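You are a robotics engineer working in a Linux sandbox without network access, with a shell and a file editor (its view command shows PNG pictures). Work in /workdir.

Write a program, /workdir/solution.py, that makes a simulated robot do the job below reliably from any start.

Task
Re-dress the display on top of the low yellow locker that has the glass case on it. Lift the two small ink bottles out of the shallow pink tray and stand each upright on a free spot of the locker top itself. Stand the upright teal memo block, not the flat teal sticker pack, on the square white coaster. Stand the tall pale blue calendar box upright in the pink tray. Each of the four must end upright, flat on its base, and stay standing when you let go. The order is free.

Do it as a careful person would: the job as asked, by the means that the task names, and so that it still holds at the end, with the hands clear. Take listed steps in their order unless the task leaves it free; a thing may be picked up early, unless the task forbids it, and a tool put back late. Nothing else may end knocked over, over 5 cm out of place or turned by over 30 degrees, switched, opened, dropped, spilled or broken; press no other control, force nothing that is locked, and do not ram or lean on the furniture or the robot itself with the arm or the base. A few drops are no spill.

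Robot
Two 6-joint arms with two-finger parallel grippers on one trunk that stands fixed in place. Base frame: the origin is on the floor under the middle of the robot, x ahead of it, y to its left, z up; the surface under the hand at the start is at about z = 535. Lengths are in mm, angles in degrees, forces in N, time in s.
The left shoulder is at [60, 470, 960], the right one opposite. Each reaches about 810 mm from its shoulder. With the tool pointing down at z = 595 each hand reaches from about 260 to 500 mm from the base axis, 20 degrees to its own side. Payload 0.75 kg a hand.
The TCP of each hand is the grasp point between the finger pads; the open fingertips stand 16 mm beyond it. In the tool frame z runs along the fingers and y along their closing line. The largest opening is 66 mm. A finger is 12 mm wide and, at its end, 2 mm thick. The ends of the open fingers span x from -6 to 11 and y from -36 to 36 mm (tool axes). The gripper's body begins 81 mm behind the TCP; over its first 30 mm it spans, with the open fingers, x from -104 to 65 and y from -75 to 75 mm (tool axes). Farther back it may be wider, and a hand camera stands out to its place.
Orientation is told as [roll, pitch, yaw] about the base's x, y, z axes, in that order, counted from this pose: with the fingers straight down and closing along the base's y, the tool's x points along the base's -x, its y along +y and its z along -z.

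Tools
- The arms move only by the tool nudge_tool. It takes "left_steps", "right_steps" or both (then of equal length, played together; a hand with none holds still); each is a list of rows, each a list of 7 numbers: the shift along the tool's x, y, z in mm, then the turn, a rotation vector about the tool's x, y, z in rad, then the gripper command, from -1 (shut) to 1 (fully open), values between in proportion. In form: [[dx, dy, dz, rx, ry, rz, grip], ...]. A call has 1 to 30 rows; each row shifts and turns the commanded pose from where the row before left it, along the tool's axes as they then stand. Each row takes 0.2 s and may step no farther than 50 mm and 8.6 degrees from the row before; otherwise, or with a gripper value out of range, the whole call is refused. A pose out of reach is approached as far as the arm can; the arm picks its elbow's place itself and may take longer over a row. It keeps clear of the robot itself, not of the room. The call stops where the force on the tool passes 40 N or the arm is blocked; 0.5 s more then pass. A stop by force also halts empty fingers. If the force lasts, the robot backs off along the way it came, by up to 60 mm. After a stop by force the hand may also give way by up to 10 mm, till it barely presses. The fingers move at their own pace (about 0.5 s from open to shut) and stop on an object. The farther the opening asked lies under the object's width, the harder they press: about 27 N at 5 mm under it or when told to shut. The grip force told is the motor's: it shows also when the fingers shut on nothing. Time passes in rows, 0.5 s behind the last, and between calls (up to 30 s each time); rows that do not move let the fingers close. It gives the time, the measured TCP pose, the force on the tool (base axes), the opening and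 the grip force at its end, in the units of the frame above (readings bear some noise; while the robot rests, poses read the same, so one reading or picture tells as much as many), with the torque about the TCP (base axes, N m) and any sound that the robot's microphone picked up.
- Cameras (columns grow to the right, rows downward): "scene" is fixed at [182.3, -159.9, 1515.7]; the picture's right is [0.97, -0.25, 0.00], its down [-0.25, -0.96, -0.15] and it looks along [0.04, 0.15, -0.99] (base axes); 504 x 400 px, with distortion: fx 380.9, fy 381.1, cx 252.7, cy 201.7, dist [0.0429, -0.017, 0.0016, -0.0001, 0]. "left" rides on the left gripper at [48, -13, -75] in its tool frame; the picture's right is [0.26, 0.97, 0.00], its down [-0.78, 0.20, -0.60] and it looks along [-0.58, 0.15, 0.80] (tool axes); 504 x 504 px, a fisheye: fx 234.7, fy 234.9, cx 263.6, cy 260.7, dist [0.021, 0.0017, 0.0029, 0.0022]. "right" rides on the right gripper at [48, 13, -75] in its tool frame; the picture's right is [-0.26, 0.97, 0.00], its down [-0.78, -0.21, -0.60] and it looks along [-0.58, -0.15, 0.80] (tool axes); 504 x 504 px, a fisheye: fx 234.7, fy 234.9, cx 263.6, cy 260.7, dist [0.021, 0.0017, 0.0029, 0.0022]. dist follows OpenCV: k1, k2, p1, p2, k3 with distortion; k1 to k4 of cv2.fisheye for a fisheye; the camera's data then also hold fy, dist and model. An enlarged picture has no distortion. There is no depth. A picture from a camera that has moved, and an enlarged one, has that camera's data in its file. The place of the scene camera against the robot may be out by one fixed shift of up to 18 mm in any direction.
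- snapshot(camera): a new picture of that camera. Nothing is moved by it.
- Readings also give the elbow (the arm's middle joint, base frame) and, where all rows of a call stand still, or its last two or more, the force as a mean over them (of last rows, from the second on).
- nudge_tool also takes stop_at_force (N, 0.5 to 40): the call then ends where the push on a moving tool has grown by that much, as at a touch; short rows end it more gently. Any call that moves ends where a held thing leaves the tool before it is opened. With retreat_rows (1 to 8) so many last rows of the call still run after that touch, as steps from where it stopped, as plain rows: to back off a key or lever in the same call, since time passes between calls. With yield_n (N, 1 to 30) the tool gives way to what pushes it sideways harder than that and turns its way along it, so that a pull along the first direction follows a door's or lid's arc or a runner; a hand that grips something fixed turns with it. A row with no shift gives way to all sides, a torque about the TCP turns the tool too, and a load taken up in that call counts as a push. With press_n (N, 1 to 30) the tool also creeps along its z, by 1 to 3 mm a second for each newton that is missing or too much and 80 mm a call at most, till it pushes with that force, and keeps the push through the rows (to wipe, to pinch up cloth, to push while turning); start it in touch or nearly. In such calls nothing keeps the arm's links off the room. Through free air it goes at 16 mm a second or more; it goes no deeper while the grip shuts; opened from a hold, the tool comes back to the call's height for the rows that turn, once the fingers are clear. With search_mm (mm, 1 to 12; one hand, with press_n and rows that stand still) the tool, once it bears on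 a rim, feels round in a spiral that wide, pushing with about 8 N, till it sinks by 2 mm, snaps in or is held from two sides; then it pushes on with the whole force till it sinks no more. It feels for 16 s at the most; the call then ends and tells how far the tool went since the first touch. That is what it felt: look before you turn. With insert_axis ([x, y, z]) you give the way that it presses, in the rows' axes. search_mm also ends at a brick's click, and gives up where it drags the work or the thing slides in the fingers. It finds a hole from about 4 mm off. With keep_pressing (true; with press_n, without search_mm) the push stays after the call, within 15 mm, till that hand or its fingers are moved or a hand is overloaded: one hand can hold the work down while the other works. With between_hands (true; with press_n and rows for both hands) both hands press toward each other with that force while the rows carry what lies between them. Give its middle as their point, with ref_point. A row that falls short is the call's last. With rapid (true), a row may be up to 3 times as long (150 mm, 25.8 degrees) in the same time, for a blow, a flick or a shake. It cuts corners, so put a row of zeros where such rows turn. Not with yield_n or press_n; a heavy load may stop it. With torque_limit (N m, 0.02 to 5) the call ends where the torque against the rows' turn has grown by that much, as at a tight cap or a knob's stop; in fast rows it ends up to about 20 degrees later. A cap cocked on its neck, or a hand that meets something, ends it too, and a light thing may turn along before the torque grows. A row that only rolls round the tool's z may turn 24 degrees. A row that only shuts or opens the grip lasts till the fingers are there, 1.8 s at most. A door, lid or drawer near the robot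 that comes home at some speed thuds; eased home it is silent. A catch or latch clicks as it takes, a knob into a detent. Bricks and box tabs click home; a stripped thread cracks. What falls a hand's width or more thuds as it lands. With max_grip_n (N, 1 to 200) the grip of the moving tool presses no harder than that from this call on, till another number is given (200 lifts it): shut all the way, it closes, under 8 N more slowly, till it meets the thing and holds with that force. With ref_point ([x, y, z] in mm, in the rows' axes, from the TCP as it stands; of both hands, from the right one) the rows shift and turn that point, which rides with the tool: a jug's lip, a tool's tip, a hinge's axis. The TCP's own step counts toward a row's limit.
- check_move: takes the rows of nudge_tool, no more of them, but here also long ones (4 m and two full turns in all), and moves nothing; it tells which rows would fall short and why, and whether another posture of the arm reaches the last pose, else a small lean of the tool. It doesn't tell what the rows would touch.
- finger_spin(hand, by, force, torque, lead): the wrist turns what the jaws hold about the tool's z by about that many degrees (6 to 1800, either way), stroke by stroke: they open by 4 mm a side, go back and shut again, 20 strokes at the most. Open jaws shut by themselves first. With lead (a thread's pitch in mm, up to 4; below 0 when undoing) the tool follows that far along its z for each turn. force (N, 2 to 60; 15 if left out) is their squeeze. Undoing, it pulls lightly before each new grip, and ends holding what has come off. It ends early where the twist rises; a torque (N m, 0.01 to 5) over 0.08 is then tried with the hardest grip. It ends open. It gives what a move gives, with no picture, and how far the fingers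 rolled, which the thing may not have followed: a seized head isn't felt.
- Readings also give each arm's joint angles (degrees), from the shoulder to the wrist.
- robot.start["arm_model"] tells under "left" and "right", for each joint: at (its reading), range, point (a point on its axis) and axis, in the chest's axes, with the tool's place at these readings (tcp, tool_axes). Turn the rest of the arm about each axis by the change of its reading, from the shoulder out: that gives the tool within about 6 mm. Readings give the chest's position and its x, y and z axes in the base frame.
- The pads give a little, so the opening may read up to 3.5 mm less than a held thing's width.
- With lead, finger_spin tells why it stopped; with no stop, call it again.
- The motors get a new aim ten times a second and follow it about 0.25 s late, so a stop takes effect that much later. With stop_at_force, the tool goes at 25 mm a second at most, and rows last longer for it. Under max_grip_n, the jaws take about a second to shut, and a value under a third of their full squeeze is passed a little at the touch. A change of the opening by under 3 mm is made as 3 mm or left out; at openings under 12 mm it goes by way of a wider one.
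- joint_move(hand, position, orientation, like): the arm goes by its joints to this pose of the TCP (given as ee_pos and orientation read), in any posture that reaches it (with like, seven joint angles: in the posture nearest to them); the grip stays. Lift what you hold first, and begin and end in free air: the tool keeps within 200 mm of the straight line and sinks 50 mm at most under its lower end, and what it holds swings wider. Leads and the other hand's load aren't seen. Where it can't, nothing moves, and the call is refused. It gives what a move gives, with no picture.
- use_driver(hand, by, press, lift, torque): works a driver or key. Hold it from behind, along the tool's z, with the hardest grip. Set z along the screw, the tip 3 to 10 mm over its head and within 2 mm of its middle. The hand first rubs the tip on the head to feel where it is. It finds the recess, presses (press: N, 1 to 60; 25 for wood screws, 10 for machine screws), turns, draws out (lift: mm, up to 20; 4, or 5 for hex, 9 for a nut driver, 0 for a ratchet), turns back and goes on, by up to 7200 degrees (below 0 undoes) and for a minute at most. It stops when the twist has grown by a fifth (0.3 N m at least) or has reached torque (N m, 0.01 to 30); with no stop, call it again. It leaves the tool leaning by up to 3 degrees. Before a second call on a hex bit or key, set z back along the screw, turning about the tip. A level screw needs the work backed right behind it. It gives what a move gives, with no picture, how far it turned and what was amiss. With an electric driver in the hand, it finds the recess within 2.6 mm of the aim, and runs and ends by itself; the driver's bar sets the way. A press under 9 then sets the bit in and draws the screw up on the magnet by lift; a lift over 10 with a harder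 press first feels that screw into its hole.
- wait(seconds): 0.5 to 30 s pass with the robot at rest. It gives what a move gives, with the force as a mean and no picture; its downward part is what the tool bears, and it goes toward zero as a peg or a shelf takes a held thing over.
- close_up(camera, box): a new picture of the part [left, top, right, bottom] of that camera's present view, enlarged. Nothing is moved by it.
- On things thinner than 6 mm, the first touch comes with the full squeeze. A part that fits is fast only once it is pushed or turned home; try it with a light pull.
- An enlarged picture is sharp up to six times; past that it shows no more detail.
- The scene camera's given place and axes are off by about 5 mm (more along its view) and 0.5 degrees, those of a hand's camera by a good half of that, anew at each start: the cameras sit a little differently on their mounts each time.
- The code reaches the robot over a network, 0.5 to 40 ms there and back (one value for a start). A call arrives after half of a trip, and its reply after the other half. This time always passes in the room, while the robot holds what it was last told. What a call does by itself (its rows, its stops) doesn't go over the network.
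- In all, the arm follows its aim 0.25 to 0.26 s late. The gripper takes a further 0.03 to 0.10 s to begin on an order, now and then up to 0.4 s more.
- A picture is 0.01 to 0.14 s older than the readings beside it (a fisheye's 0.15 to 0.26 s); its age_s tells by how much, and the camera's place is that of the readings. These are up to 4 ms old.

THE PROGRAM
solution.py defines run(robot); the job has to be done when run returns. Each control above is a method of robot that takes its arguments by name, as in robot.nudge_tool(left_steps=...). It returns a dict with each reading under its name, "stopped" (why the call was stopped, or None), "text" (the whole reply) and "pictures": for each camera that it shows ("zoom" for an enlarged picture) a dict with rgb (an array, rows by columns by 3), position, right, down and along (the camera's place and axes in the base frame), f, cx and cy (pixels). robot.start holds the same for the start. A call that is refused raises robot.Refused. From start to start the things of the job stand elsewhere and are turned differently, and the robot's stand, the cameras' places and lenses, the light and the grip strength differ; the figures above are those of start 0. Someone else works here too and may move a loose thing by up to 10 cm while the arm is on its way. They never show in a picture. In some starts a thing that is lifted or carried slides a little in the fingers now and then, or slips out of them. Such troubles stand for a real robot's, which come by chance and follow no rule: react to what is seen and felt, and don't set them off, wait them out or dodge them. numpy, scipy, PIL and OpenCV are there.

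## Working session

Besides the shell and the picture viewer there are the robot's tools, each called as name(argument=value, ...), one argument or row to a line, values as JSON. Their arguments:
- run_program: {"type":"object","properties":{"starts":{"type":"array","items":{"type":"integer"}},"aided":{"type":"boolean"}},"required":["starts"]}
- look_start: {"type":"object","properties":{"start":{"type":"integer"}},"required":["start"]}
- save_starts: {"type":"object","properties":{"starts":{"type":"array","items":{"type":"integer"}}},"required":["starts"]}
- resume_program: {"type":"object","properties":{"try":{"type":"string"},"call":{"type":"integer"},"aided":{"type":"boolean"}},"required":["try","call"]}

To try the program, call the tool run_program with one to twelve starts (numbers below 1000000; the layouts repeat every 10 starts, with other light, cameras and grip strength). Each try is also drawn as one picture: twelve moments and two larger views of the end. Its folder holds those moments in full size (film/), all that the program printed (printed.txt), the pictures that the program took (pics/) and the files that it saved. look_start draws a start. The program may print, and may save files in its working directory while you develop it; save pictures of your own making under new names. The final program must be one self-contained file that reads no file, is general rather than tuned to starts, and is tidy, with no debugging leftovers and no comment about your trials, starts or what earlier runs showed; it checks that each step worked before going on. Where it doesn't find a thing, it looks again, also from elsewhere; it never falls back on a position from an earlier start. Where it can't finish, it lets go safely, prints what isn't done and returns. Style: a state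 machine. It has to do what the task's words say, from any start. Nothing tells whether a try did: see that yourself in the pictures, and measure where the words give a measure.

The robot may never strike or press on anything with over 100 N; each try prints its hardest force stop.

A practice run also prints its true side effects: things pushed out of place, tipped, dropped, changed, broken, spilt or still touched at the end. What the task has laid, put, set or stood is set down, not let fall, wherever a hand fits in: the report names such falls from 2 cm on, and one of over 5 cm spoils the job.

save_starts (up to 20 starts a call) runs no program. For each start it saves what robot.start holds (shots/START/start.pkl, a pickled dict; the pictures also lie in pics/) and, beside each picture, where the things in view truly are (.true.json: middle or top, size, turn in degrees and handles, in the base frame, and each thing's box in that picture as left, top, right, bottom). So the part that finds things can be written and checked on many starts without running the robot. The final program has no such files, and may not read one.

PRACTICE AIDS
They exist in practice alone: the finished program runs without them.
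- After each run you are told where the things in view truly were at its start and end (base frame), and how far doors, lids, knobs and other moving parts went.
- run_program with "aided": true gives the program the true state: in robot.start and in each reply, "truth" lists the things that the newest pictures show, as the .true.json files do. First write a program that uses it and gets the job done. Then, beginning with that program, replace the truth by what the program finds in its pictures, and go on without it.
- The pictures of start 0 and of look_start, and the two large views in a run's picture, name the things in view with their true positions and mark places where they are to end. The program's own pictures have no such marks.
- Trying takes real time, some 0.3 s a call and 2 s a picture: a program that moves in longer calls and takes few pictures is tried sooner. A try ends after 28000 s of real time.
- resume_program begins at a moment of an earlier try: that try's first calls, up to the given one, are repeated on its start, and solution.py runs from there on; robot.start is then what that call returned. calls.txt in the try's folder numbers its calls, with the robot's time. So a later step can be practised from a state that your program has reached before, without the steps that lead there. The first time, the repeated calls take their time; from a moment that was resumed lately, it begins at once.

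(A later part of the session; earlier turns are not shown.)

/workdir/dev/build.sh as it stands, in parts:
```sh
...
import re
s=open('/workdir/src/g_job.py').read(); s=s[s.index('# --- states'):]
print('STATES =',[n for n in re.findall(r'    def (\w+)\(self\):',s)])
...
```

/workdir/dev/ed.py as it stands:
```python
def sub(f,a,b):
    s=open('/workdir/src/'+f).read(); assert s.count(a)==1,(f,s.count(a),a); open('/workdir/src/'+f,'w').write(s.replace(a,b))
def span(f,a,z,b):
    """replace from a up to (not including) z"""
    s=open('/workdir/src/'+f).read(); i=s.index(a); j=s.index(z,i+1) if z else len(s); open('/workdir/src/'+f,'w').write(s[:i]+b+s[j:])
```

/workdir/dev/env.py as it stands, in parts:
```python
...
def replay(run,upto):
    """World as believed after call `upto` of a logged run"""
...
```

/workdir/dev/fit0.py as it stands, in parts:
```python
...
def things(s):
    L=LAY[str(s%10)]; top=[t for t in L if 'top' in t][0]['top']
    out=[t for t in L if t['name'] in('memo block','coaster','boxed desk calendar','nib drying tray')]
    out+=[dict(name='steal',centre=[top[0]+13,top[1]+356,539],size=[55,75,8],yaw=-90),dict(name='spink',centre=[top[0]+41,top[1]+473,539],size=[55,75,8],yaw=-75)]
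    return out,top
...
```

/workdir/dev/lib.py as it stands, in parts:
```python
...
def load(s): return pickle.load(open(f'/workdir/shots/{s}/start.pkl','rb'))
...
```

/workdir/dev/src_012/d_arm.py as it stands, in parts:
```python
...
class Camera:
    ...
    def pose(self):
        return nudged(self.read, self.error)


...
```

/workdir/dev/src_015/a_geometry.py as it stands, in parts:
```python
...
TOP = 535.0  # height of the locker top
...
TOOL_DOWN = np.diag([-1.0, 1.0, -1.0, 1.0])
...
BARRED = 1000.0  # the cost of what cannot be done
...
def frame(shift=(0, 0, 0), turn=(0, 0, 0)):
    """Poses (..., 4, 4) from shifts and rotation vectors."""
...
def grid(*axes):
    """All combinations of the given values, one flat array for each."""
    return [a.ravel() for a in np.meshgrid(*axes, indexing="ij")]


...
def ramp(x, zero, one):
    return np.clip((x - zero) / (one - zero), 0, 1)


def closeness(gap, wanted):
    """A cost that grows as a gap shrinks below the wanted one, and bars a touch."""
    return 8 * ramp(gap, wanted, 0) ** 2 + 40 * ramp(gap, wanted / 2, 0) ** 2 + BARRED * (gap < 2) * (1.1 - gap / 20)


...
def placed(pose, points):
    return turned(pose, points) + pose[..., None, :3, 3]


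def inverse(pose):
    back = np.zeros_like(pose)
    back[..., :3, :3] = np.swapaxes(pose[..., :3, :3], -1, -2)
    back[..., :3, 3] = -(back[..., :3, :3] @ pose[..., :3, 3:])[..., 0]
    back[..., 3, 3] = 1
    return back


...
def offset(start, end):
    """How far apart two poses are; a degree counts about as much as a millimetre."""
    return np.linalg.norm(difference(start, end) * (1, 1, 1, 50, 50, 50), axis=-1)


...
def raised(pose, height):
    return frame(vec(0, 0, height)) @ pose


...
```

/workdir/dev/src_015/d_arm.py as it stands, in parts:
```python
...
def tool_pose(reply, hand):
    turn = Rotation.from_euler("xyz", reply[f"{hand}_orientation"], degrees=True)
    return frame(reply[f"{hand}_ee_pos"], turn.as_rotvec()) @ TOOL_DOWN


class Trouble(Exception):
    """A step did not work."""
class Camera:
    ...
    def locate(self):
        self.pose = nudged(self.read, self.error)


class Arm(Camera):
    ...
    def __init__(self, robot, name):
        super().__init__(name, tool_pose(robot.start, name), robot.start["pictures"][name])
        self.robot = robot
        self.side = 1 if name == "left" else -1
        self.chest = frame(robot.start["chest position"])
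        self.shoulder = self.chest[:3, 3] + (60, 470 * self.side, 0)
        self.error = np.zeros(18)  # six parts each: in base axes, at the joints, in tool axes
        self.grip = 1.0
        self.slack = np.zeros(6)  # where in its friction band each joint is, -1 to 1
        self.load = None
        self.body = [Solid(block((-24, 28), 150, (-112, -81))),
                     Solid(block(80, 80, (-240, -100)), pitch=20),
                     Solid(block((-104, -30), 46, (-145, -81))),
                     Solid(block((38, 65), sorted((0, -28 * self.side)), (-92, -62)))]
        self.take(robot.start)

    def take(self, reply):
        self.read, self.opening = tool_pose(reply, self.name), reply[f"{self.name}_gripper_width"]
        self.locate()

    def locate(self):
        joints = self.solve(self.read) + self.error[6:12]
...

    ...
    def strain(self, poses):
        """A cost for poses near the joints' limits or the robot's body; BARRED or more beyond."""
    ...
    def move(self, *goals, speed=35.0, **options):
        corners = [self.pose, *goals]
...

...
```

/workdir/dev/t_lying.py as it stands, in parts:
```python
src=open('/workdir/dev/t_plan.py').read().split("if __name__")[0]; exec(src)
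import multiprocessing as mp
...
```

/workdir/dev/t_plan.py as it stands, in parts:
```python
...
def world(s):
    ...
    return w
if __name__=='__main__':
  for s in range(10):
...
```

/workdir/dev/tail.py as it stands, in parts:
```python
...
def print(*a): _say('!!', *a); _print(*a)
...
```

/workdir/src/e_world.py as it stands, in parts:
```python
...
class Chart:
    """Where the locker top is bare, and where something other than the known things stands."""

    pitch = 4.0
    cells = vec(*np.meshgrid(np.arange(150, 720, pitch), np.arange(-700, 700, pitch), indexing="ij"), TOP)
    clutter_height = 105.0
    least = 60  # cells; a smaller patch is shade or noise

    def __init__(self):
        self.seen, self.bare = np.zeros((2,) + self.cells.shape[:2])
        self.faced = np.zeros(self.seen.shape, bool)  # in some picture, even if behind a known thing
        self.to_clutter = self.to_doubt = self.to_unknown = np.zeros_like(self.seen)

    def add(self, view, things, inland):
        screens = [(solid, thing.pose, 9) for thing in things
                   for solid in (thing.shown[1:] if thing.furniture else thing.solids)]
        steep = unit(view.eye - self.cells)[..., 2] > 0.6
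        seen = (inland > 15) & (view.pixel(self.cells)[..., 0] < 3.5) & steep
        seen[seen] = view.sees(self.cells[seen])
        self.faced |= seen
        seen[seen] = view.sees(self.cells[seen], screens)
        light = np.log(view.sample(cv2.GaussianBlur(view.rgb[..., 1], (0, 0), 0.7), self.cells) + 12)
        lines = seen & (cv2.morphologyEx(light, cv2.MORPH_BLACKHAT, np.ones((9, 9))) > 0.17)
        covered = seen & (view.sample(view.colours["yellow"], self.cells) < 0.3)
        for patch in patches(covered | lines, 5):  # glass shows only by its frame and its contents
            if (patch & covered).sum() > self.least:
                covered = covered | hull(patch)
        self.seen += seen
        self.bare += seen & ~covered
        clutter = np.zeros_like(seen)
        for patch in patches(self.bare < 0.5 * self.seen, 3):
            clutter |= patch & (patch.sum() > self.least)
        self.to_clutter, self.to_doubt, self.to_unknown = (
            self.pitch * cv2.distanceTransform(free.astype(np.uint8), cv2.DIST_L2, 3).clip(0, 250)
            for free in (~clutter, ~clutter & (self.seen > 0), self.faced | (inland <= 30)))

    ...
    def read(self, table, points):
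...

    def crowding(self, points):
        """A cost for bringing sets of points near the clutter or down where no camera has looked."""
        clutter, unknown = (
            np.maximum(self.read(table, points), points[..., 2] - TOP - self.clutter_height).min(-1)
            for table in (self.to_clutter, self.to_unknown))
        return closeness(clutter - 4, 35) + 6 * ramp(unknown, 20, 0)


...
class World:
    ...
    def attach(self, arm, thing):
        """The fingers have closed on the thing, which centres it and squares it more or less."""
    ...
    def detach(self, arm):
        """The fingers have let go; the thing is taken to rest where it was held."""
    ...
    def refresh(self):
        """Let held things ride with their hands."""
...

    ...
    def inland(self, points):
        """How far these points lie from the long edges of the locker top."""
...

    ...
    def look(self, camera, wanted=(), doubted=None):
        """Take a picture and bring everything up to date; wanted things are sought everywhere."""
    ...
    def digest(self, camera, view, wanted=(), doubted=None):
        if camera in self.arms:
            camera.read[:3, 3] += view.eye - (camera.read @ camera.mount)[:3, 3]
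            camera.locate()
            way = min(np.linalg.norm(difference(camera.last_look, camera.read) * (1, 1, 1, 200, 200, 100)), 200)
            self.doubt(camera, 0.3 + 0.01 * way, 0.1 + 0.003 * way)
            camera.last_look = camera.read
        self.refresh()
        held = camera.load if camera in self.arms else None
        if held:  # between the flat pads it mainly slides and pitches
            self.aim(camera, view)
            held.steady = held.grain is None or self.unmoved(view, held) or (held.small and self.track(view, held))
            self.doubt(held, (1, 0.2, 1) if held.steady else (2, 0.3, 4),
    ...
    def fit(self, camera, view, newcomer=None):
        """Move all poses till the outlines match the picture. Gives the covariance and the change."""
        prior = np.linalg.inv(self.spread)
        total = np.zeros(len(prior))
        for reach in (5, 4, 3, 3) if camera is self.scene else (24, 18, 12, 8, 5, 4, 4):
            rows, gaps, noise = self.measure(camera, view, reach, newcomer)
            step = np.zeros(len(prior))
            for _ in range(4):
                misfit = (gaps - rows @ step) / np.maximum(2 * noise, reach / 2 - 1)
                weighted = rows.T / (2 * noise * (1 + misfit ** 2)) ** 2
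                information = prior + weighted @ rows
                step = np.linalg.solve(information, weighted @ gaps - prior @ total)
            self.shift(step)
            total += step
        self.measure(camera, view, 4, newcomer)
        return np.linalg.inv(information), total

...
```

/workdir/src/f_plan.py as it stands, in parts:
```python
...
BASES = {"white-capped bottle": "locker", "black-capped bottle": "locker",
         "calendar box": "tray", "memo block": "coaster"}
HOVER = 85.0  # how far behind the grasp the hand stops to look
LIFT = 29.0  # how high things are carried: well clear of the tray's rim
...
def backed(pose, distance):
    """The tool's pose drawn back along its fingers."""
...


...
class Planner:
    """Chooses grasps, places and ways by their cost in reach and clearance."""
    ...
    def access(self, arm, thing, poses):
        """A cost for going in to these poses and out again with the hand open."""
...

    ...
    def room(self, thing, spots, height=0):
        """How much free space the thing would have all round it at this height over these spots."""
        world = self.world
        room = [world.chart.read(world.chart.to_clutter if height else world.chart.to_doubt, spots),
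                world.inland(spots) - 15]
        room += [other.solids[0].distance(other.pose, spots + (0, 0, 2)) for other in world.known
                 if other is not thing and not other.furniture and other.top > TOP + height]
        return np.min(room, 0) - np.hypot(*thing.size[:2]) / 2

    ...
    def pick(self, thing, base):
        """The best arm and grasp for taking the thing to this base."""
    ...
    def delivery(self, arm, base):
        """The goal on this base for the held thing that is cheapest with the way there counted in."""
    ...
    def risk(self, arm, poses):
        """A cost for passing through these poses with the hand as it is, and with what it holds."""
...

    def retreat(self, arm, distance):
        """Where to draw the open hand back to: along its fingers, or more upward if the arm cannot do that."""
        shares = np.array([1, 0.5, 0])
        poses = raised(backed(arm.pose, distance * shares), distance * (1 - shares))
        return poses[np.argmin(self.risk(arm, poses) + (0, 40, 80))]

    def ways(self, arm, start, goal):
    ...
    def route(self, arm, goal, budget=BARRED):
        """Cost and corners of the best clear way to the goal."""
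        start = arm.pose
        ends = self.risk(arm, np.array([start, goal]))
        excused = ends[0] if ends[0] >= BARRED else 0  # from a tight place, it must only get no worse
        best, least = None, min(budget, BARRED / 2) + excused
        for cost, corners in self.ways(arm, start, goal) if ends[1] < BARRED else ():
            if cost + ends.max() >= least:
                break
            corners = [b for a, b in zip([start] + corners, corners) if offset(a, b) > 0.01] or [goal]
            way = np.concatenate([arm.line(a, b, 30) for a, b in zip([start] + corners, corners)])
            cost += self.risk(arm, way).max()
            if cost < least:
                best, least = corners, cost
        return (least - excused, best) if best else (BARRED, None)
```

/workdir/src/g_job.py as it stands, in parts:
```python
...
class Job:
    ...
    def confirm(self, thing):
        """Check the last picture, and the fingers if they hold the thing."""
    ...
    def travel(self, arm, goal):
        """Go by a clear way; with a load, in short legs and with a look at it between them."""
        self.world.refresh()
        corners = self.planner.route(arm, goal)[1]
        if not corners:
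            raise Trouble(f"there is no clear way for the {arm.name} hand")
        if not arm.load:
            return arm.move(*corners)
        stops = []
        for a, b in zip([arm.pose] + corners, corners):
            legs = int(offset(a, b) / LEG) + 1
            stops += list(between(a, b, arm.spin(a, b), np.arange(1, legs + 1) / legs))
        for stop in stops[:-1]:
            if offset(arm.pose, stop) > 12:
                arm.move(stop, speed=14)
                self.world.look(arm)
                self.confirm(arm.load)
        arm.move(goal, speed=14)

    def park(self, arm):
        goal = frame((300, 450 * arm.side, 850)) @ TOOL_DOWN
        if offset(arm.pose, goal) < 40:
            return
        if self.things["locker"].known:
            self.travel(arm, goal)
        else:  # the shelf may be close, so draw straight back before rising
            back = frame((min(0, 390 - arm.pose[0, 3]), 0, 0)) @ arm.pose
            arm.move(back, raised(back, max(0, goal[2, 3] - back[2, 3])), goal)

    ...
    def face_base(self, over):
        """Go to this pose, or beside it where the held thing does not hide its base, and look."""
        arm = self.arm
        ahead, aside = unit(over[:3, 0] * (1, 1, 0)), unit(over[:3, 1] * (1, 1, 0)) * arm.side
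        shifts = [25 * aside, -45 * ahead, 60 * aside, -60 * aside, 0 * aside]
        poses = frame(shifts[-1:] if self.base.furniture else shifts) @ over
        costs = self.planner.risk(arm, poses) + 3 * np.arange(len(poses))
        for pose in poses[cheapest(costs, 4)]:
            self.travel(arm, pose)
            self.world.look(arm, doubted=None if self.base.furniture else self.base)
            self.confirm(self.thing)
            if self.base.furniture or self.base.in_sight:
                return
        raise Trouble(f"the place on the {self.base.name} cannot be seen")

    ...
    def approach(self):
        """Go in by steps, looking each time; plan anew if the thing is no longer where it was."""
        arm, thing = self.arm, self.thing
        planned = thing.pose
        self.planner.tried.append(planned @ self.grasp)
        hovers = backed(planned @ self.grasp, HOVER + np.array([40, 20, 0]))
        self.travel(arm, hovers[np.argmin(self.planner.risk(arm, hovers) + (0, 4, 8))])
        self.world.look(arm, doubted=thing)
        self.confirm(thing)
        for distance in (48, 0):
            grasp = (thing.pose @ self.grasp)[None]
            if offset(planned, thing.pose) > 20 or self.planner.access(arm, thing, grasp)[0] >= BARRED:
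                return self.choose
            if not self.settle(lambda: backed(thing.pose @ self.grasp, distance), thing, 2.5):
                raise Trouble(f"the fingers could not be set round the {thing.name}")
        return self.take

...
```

```bash
cd /workdir && cp -r src dev/src_018 && cat > /tmp/e.py <<'EOF'
exec(open('/workdir/dev/ed.py').read())
# reading bias persists
sub('d_arm.py','''        self.grip = 1.0
''','''        self.bias = np.zeros(3)  # from the reading of the tool's place to where its camera's pictures put it
        self.grip = 1.0
''')
sub('d_arm.py','''        self.read, self.opening = tool_pose(reply, self.name), reply[f"{self.name}_gripper_width"]
        self.locate()
''','''        self.read = frame(self.bias) @ tool_pose(reply, self.name)
        self.opening = reply[f"{self.name}_gripper_width"]
        self.locate()

    def align(self, eye):
        """Make the reading agree with the camera's place that came with a picture."""
        shift = eye - (self.read @ self.mount)[:3, 3]
        self.bias, self.read = self.bias + shift, frame(shift) @ self.read
        self.locate()
''')
sub('e_world.py','''            camera.read[:3, 3] += view.eye - (camera.read @ camera.mount)[:3, 3]
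            camera.locate()
''','''            camera.align(view.eye)
''')
# blocked reach
sub('d_arm.py','''        for _ in range(4):
            if offset(self.pose, goal) < 1.2:
                break
            self.move(goal, speed=speed)
''','''        for count in range(5):
            before = offset(self.pose, goal)
            if before < 1.2 + 0.3 * count:
                break
            self.move(goal, speed=speed)
            if offset(self.pose, goal) > max(6.5, 0.7 * before):
                raise Trouble(f"the {self.name} hand is held back")
''')
# clutter
sub('e_world.py','''        clutter, unknown = (
            np.maximum(self.read(table, points), points[..., 2] - TOP - self.clutter_height).min(-1)
            for table in (self.to_clutter, self.to_unknown))
        return closeness(clutter - 4, 35) + 6 * ramp(unknown, 20, 0)
''','''        over = points[..., 2] - TOP - self.clutter_height
        clutter = np.maximum(self.read(self.to_clutter, points) - self.overhang, over).min(-1)
        unknown = np.maximum(self.read(self.to_unknown, points), over).min(-1)
        return closeness(clutter - 4, 35) + 6 * ramp(unknown, 20, 0)
''')
sub('e_world.py','''    clutter_height = 105.0
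''','''    clutter_height = 105.0
    overhang = 8.0  # a lid or a handle may stand out this far
''')
sub('e_world.py','''            clutter |= patch & (patch.sum() > self.least)
''','''            clutter |= patch & (patch.sum() > self.least)
        clutter |= (cv2.dilate(clutter.astype(np.uint8), np.ones((31, 31))) > 0) & (inland > 15) & ~self.faced
''')
sub('f_plan.py','''        room = [world.chart.read(world.chart.to_clutter if height else world.chart.to_doubt, spots),
                world.inland(spots) - 15]
''','''        room = [world.chart.read(world.chart.to_clutter, spots) - 15, world.inland(spots) - 15]
        room += [] if height else [world.chart.read(world.chart.to_doubt, spots)]
''')
# retreat
sub('f_plan.py','''        shares = np.array([1, 0.5, 0])
        poses = raised(backed(arm.pose, distance * shares), distance * (1 - shares))
        return poses[np.argmin(self.risk(arm, poses) + (0, 40, 80))]
''','''        upward, length = grid([0, 0.5, 1], distance * np.array([1, 0.5, 0.1]))
        poses = raised(backed(arm.pose, length * (1 - upward)), length * upward)
        return poses[np.argmin(self.risk(arm, poses) + 80 * upward + 3 * (distance - length))]
''')
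sub('f_plan.py','''            cost += self.risk(arm, way).max()
''','''            risks = self.risk(arm, way)
            cost += risks.max() + 15 * (risks >= BARRED).sum()
''')
# travel
span('g_job.py','''        for stop in stops[:-1]:
''','''    def park''','''        stops = np.array(stops)
        clear = self.planner.risk(arm, stops) < BARRED
        for count, stop in enumerate(stops[:-1], 1):
            if offset(arm.pose, stop) > 12:
                arm.move(stop, speed=14)
                self.world.look(arm)
                self.confirm(arm.load)
                if (clear & (self.planner.risk(arm, stops) >= BARRED))[count:].any():
                    raise Trouble(f"the way for the {arm.load.name} is not clear after all")
        arm.move(goal, speed=14)

''')
sub('g_job.py','''            if offset(planned, thing.pose) > 20 or self.planner.access(arm, thing, grasp)[0] >= BARRED:
                return self.choose
''','''            cost = self.planner.access(arm, thing, grasp) + arm.strain(grasp)
            if offset(planned, thing.pose) > 20 or cost[0] >= BARRED:
                return self.choose
''')
sub('g_job.py','''        arm = self.arm
        for _ in range(60):
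            before = arm.pose[2, 3]
            arm.move(raised(arm.pose, -5), speed=4)
            if before - arm.pose[2, 3] < 2:
                break
''','''        arm, shortfall = self.arm, 0
        for _ in range(60):
            goal = raised(arm.pose, -5)
            arm.move(goal, speed=4)
            shortfall = 0.6 * shortfall + arm.pose[2, 3] - goal[2, 3]
            if shortfall > 3.2:
                break
''')
EOF
python3 /tmp/e.py && dev/build.sh && grep -n "def route" -A22 src/f_plan.py | head -30
```

```text
1840 solution.py
243:    def route(self, arm, goal, budget=BARRED):
244-        """Cost and corners of the best clear way to the goal."""
245-        start = arm.pose
246-        ends = self.risk(arm, np.array([start, goal]))
247-        excused = ends[0] if ends[0] >= BARRED else 0  # from a tight place, it must only get no worse
248-        best, least = None, min(budget, BARRED / 2) + excused
249-        for cost, corners in self.ways(arm, start, goal) if ends[1] < BARRED else ():
250-            if cost + ends.max() >= least:
251-                break
252-            corners = [b for a, b in zip([start] + corners, corners) if offset(a, b) > 0.01] or [goal]
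253-            way = np.concatenate([arm.line(a, b, 30) for a, b in zip([start] + corners, corners)])
254-            risks = self.risk(arm, way)
255-            cost += risks.max() + 15 * (risks >= BARRED).sum()
256-            if cost < least:
257-                best, least = corners, cost
258-        return (least - excused, best) if best else (BARRED, None)
```

```bash
cd /workdir && python3 - <<'EOF'
s=open('dev/t_plan.py').read()
s=s[:s.index("if __name__")]+'''def simulate(w,tag):
    P=Planner(w); out=[]
    for a in w.arms: a.read=frame((300,450*a.side,850))@TOOL_DOWN; a.error*=0; a.bias*=0; a.locate(); a.opening=66
    names=sorted(list(BASES)[:2],key=lambda n:w.things[n].pose[1,3])+list(BASES)[2:]
    for n in names:
        t,b=w.things[n],w.things[BASES[n]]; t0=time.time(); cost,arm,g=P.pick(t,b)
        if cost>=BARRED: out.append(n[:3]+' NONE'); continue
        for o in w.arms:
            if o is not arm: o.read=frame((300,450*o.side,850))@TOOL_DOWN; o.locate()
        r1=P.route(arm,backed(g,HOVER+20))[0]; arm.read=g; arm.locate(); arm.opening=min(t.size[:2],key=lambda x:abs(x-np.ptp(placed(inverse(g)@t.pose,t.solids[0].corners)[:,1])))-1; w.attach(arm,t); arm.read=raised(g,LIFT); arm.locate(); w.refresh()
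        goal=P.delivery(arm,b)
        if goal is None: out.append(n[:3]+' NO GOAL'); arm.load=None; continue
        end=goal@inverse(t.hold); r2=P.route(arm,raised(end,LIFT))[0]; arm.read=end; arm.locate(); w.detach(arm); arm.read=backed(end,100); arm.locate(); arm.opening=66
        out.append('%s %s c%.0f lean%.0f r%d,%d %.0fs'%(n[:3],arm.name[0],cost,np.degrees(np.arccos(-g[2,2])),r1,r2,time.time()-t0)+(' %s'%goal[:2,3].round() if b.furniture else ''))
    print(tag,' | '.join(out),flush=True)
if __name__=='__main__':
  if len(sys.argv)>1:
    for g in sys.argv[1:]:
      for run in sorted(glob.glob('/workdir/runs/'+g)):
        run=run.split('/')[-1]; lines=open(f'/workdir/runs/{run}/log.txt').read().split('== choose')[0].splitlines()
        n=max(int(l.split()[0][1:]) for l in lines if l.startswith('#')); simulate(replay(run,n),run)
  else:
    for s in range(10): simulate(world(s),s)
'''
open('dev/t_plan.py','w').write(s)
EOF
export OMP_NUM_THREADS=1 OPENBLAS_NUM_THREADS=1; (python3 dev/t_plan.py > /tmp/p1.txt 2>&1 &  python3 dev/t_plan.py '012*' '018*52' '018*53' '018*57' > /tmp/p2.txt 2>&1; wait); cat /tmp/p1.txt /tmp/p2.txt | head -40
```

```text
0 whi r c6 lean0 r0,0 1s [ 454. -300.] | bla r c11 lean6 r0,0 1s [278. -44.] | cal r c7 lean18 r0,0 0s | mem l c3 lean6 r0,0 1s
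1 whi r c23 lean4 r0,3 1s [ 326. -252.] | bla r c38 lean12 r0,3 3s [ 390. -204.] | cal r c2 lean0 r0,12 5s | mem l c6 lean12 r0,0 0s
2 whi r c18 lean0 r0,9 4s [ 470. -268.] | bla r c19 lean12 r0,0 1s [ 438. -140.] | cal r c3 lean6 r0,0 0s | mem l c2 lean12 r0,0 0s
3 whi r c32 lean12 r1000,12 4s [ 326. -332.] | bla r c35 lean18 r1,0 2s [ 326. -172.] | cal r c1 lean0 r0,4 1s | mem l c4 lean18 r0,1 1s
4 whi r c11 lean6 r0,0 1s [ 358. -252.] | bla r c33 lean18 r2,4 1s [ 406. -316.] | cal r c9 lean6 r0,3 1s | mem l c9 lean24 r0,1 1s
/workdir/dev/t_plan.py:27: RuntimeWarning: invalid value encountered in arccos
  out.append('%s %s c%.0f lean%.0f r%d,%d %.0fs'%(n[:3],arm.name[0],cost,np.degrees(np.arccos(-g[2,2])),r1,r2,time.time()-t0)+(' %s'%goal[:2,3].round() if b.furniture else ''))
5 whi r c33 leannan r0,14 7s [ 470. -268.] | bla r c51 lean18 r1,7 4s [ 470. -156.] | cal r c1 lean6 r2,0 0s | mem l c3 lean6 r0,1 1s
6 whi r c19 lean6 r0,2 2s [278. -60.] | bla r c15 lean18 r0,0 1s [ 470. -188.] | cal r c1 lean6 r0,0 0s | mem l c6 lean12 r0,0 0s
7 whi r c24 lean18 r0,0 3s [ 486. -332.] | bla r c5 lean12 r0,0 1s [ 326. -124.] | cal r c4 lean18 r0,0 0s | mem l c1 lean12 r0,0 0s
8 bla r c15 lean18 r0,0 1s [ 294. -316.] | whi r c21 lean0 r0,0 1s [ 422. -236.] | cal r c5 lean6 r1,14 8s | mem l c20 lean18 r0,4 2s
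9 whi r c7 lean6 r0,0 1s [ 406. -268.] | bla r c22 lean24 r3,1 1s [ 342. -204.] | cal r c18 lean18 r2,3 1s | mem l c25 lean14 r0,2 1s
012_start10 bla r c13 lean0 r0,0 2s [ 438. -284.] | whi r c13 lean6 r0,0 1s [262. -44.] | cal r c14 lean13 r18,0 0s | mem l c2 lean6 r0,0 0s
012_start15 whi r c33 lean6 r0,1 2s [ 470. -220.] | bla r c37 lean0 r0,21 6s [ 454. -316.] | cal r c1 lean12 r2,0 0s | mem l c3 lean0 r0,2 1s
012_start17 bla r c23 lean18 r0,0 1s [ 486. -348.] | whi r c6 lean6 r0,0 1s [ 342. -124.] | cal r c6 lean18 r0,0 0s | mem l c2 lean6 r0,26 0s
012_start28 whi r c18 lean18 r0,0 1s [ 326. -332.] | bla r c24 lean6 r0,0 1s [ 454. -236.] | cal r c3 lean6 r1,13 7s | mem l c46 lean14 r0,2 0s
012_start30 bla r c9 lean0 r0,0 1s [ 454. -300.] | whi r c12 lean6 r0,0 1s [278. -44.] | cal r c4 lean18 r0,0 0s | mem l c4 lean6 r0,0 0s
012_start31 bla r c21 lean4 r0,3 1s [ 326. -252.] | whi r c33 lean18 r0,13 5s [ 310. -332.] | cal r c2 lean6 r0,0 1s | mem l c4 lean6 r0,0 0s
012_start32 bla r c16 lean0 r0,8 4s [ 470. -268.] | whi r c19 lean12 r0,3 1s [ 438. -156.] | cal r c3 lean12 r0,0 0s | mem l c4 lean12 r0,0 0s
012_start33 bla r c31 lean12 r1000,17 5s [ 342. -316.] | whi r c40 lean18 r0,12 5s [ 326. -188.] | cal r c1 lean0 r0,2 1s | mem l c7 lean12 r0,1 1s
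012_start34 bla r c9 lean6 r0,0 1s [ 326. -220.] | whi r c26 lean18 r1,4 1s [ 374. -300.] | cal r c9 lean0 r0,2 1s | mem l c6 lean18 r0,1 1s
012_start36 bla r c23 lean18 r0,2 2s [278. -28.] | whi r c24 lean18 r0,0 1s [ 470. -188.] | cal r c1 lean6 r0,0 0s | mem l c5 lean12 r0,0 0s
012_start39 bla r c9 lean12 r0,0 1s [ 342. -220.] | whi r c34 lean24 r3,3 0s [ 438. -236.] | cal r c20 lean18 r0,2 0s | mem l c21 lean13 r0,3 1s
012_start5 whi r c44 lean6 r0,16 8s [ 454. -316.] | bla r c34 lean4 r0,4 3s [ 470. -220.] | cal r c1 lean6 r0,0 0s | mem l c3 lean0 r0,2 1s
018_start52 bla r c28 lean6 r0,3 2s [ 454. -172.] | whi r c32 lean12 r0,14 5s [ 518. -252.] | cal r c2 lean6 r0,0 0s | mem l c4 lean12 r0,0 0s
018_start53 bla r c32 lean12 r1000,11 4s [ 342. -348.] | whi r c53 lean7 r0,27 9s [ 502. -332.] | cal r c1 lean6 r0,0 0s | mem l c8 lean18 r0,2 1s
018_start57 bla r c20 lean18 r0,0 2s [ 470. -380.] | whi r c4 lean6 r0,0 1s [ 326. -156.] | cal r c4 lean24 r0,0 0s | mem l c4 lean12 r0,0 0s
```

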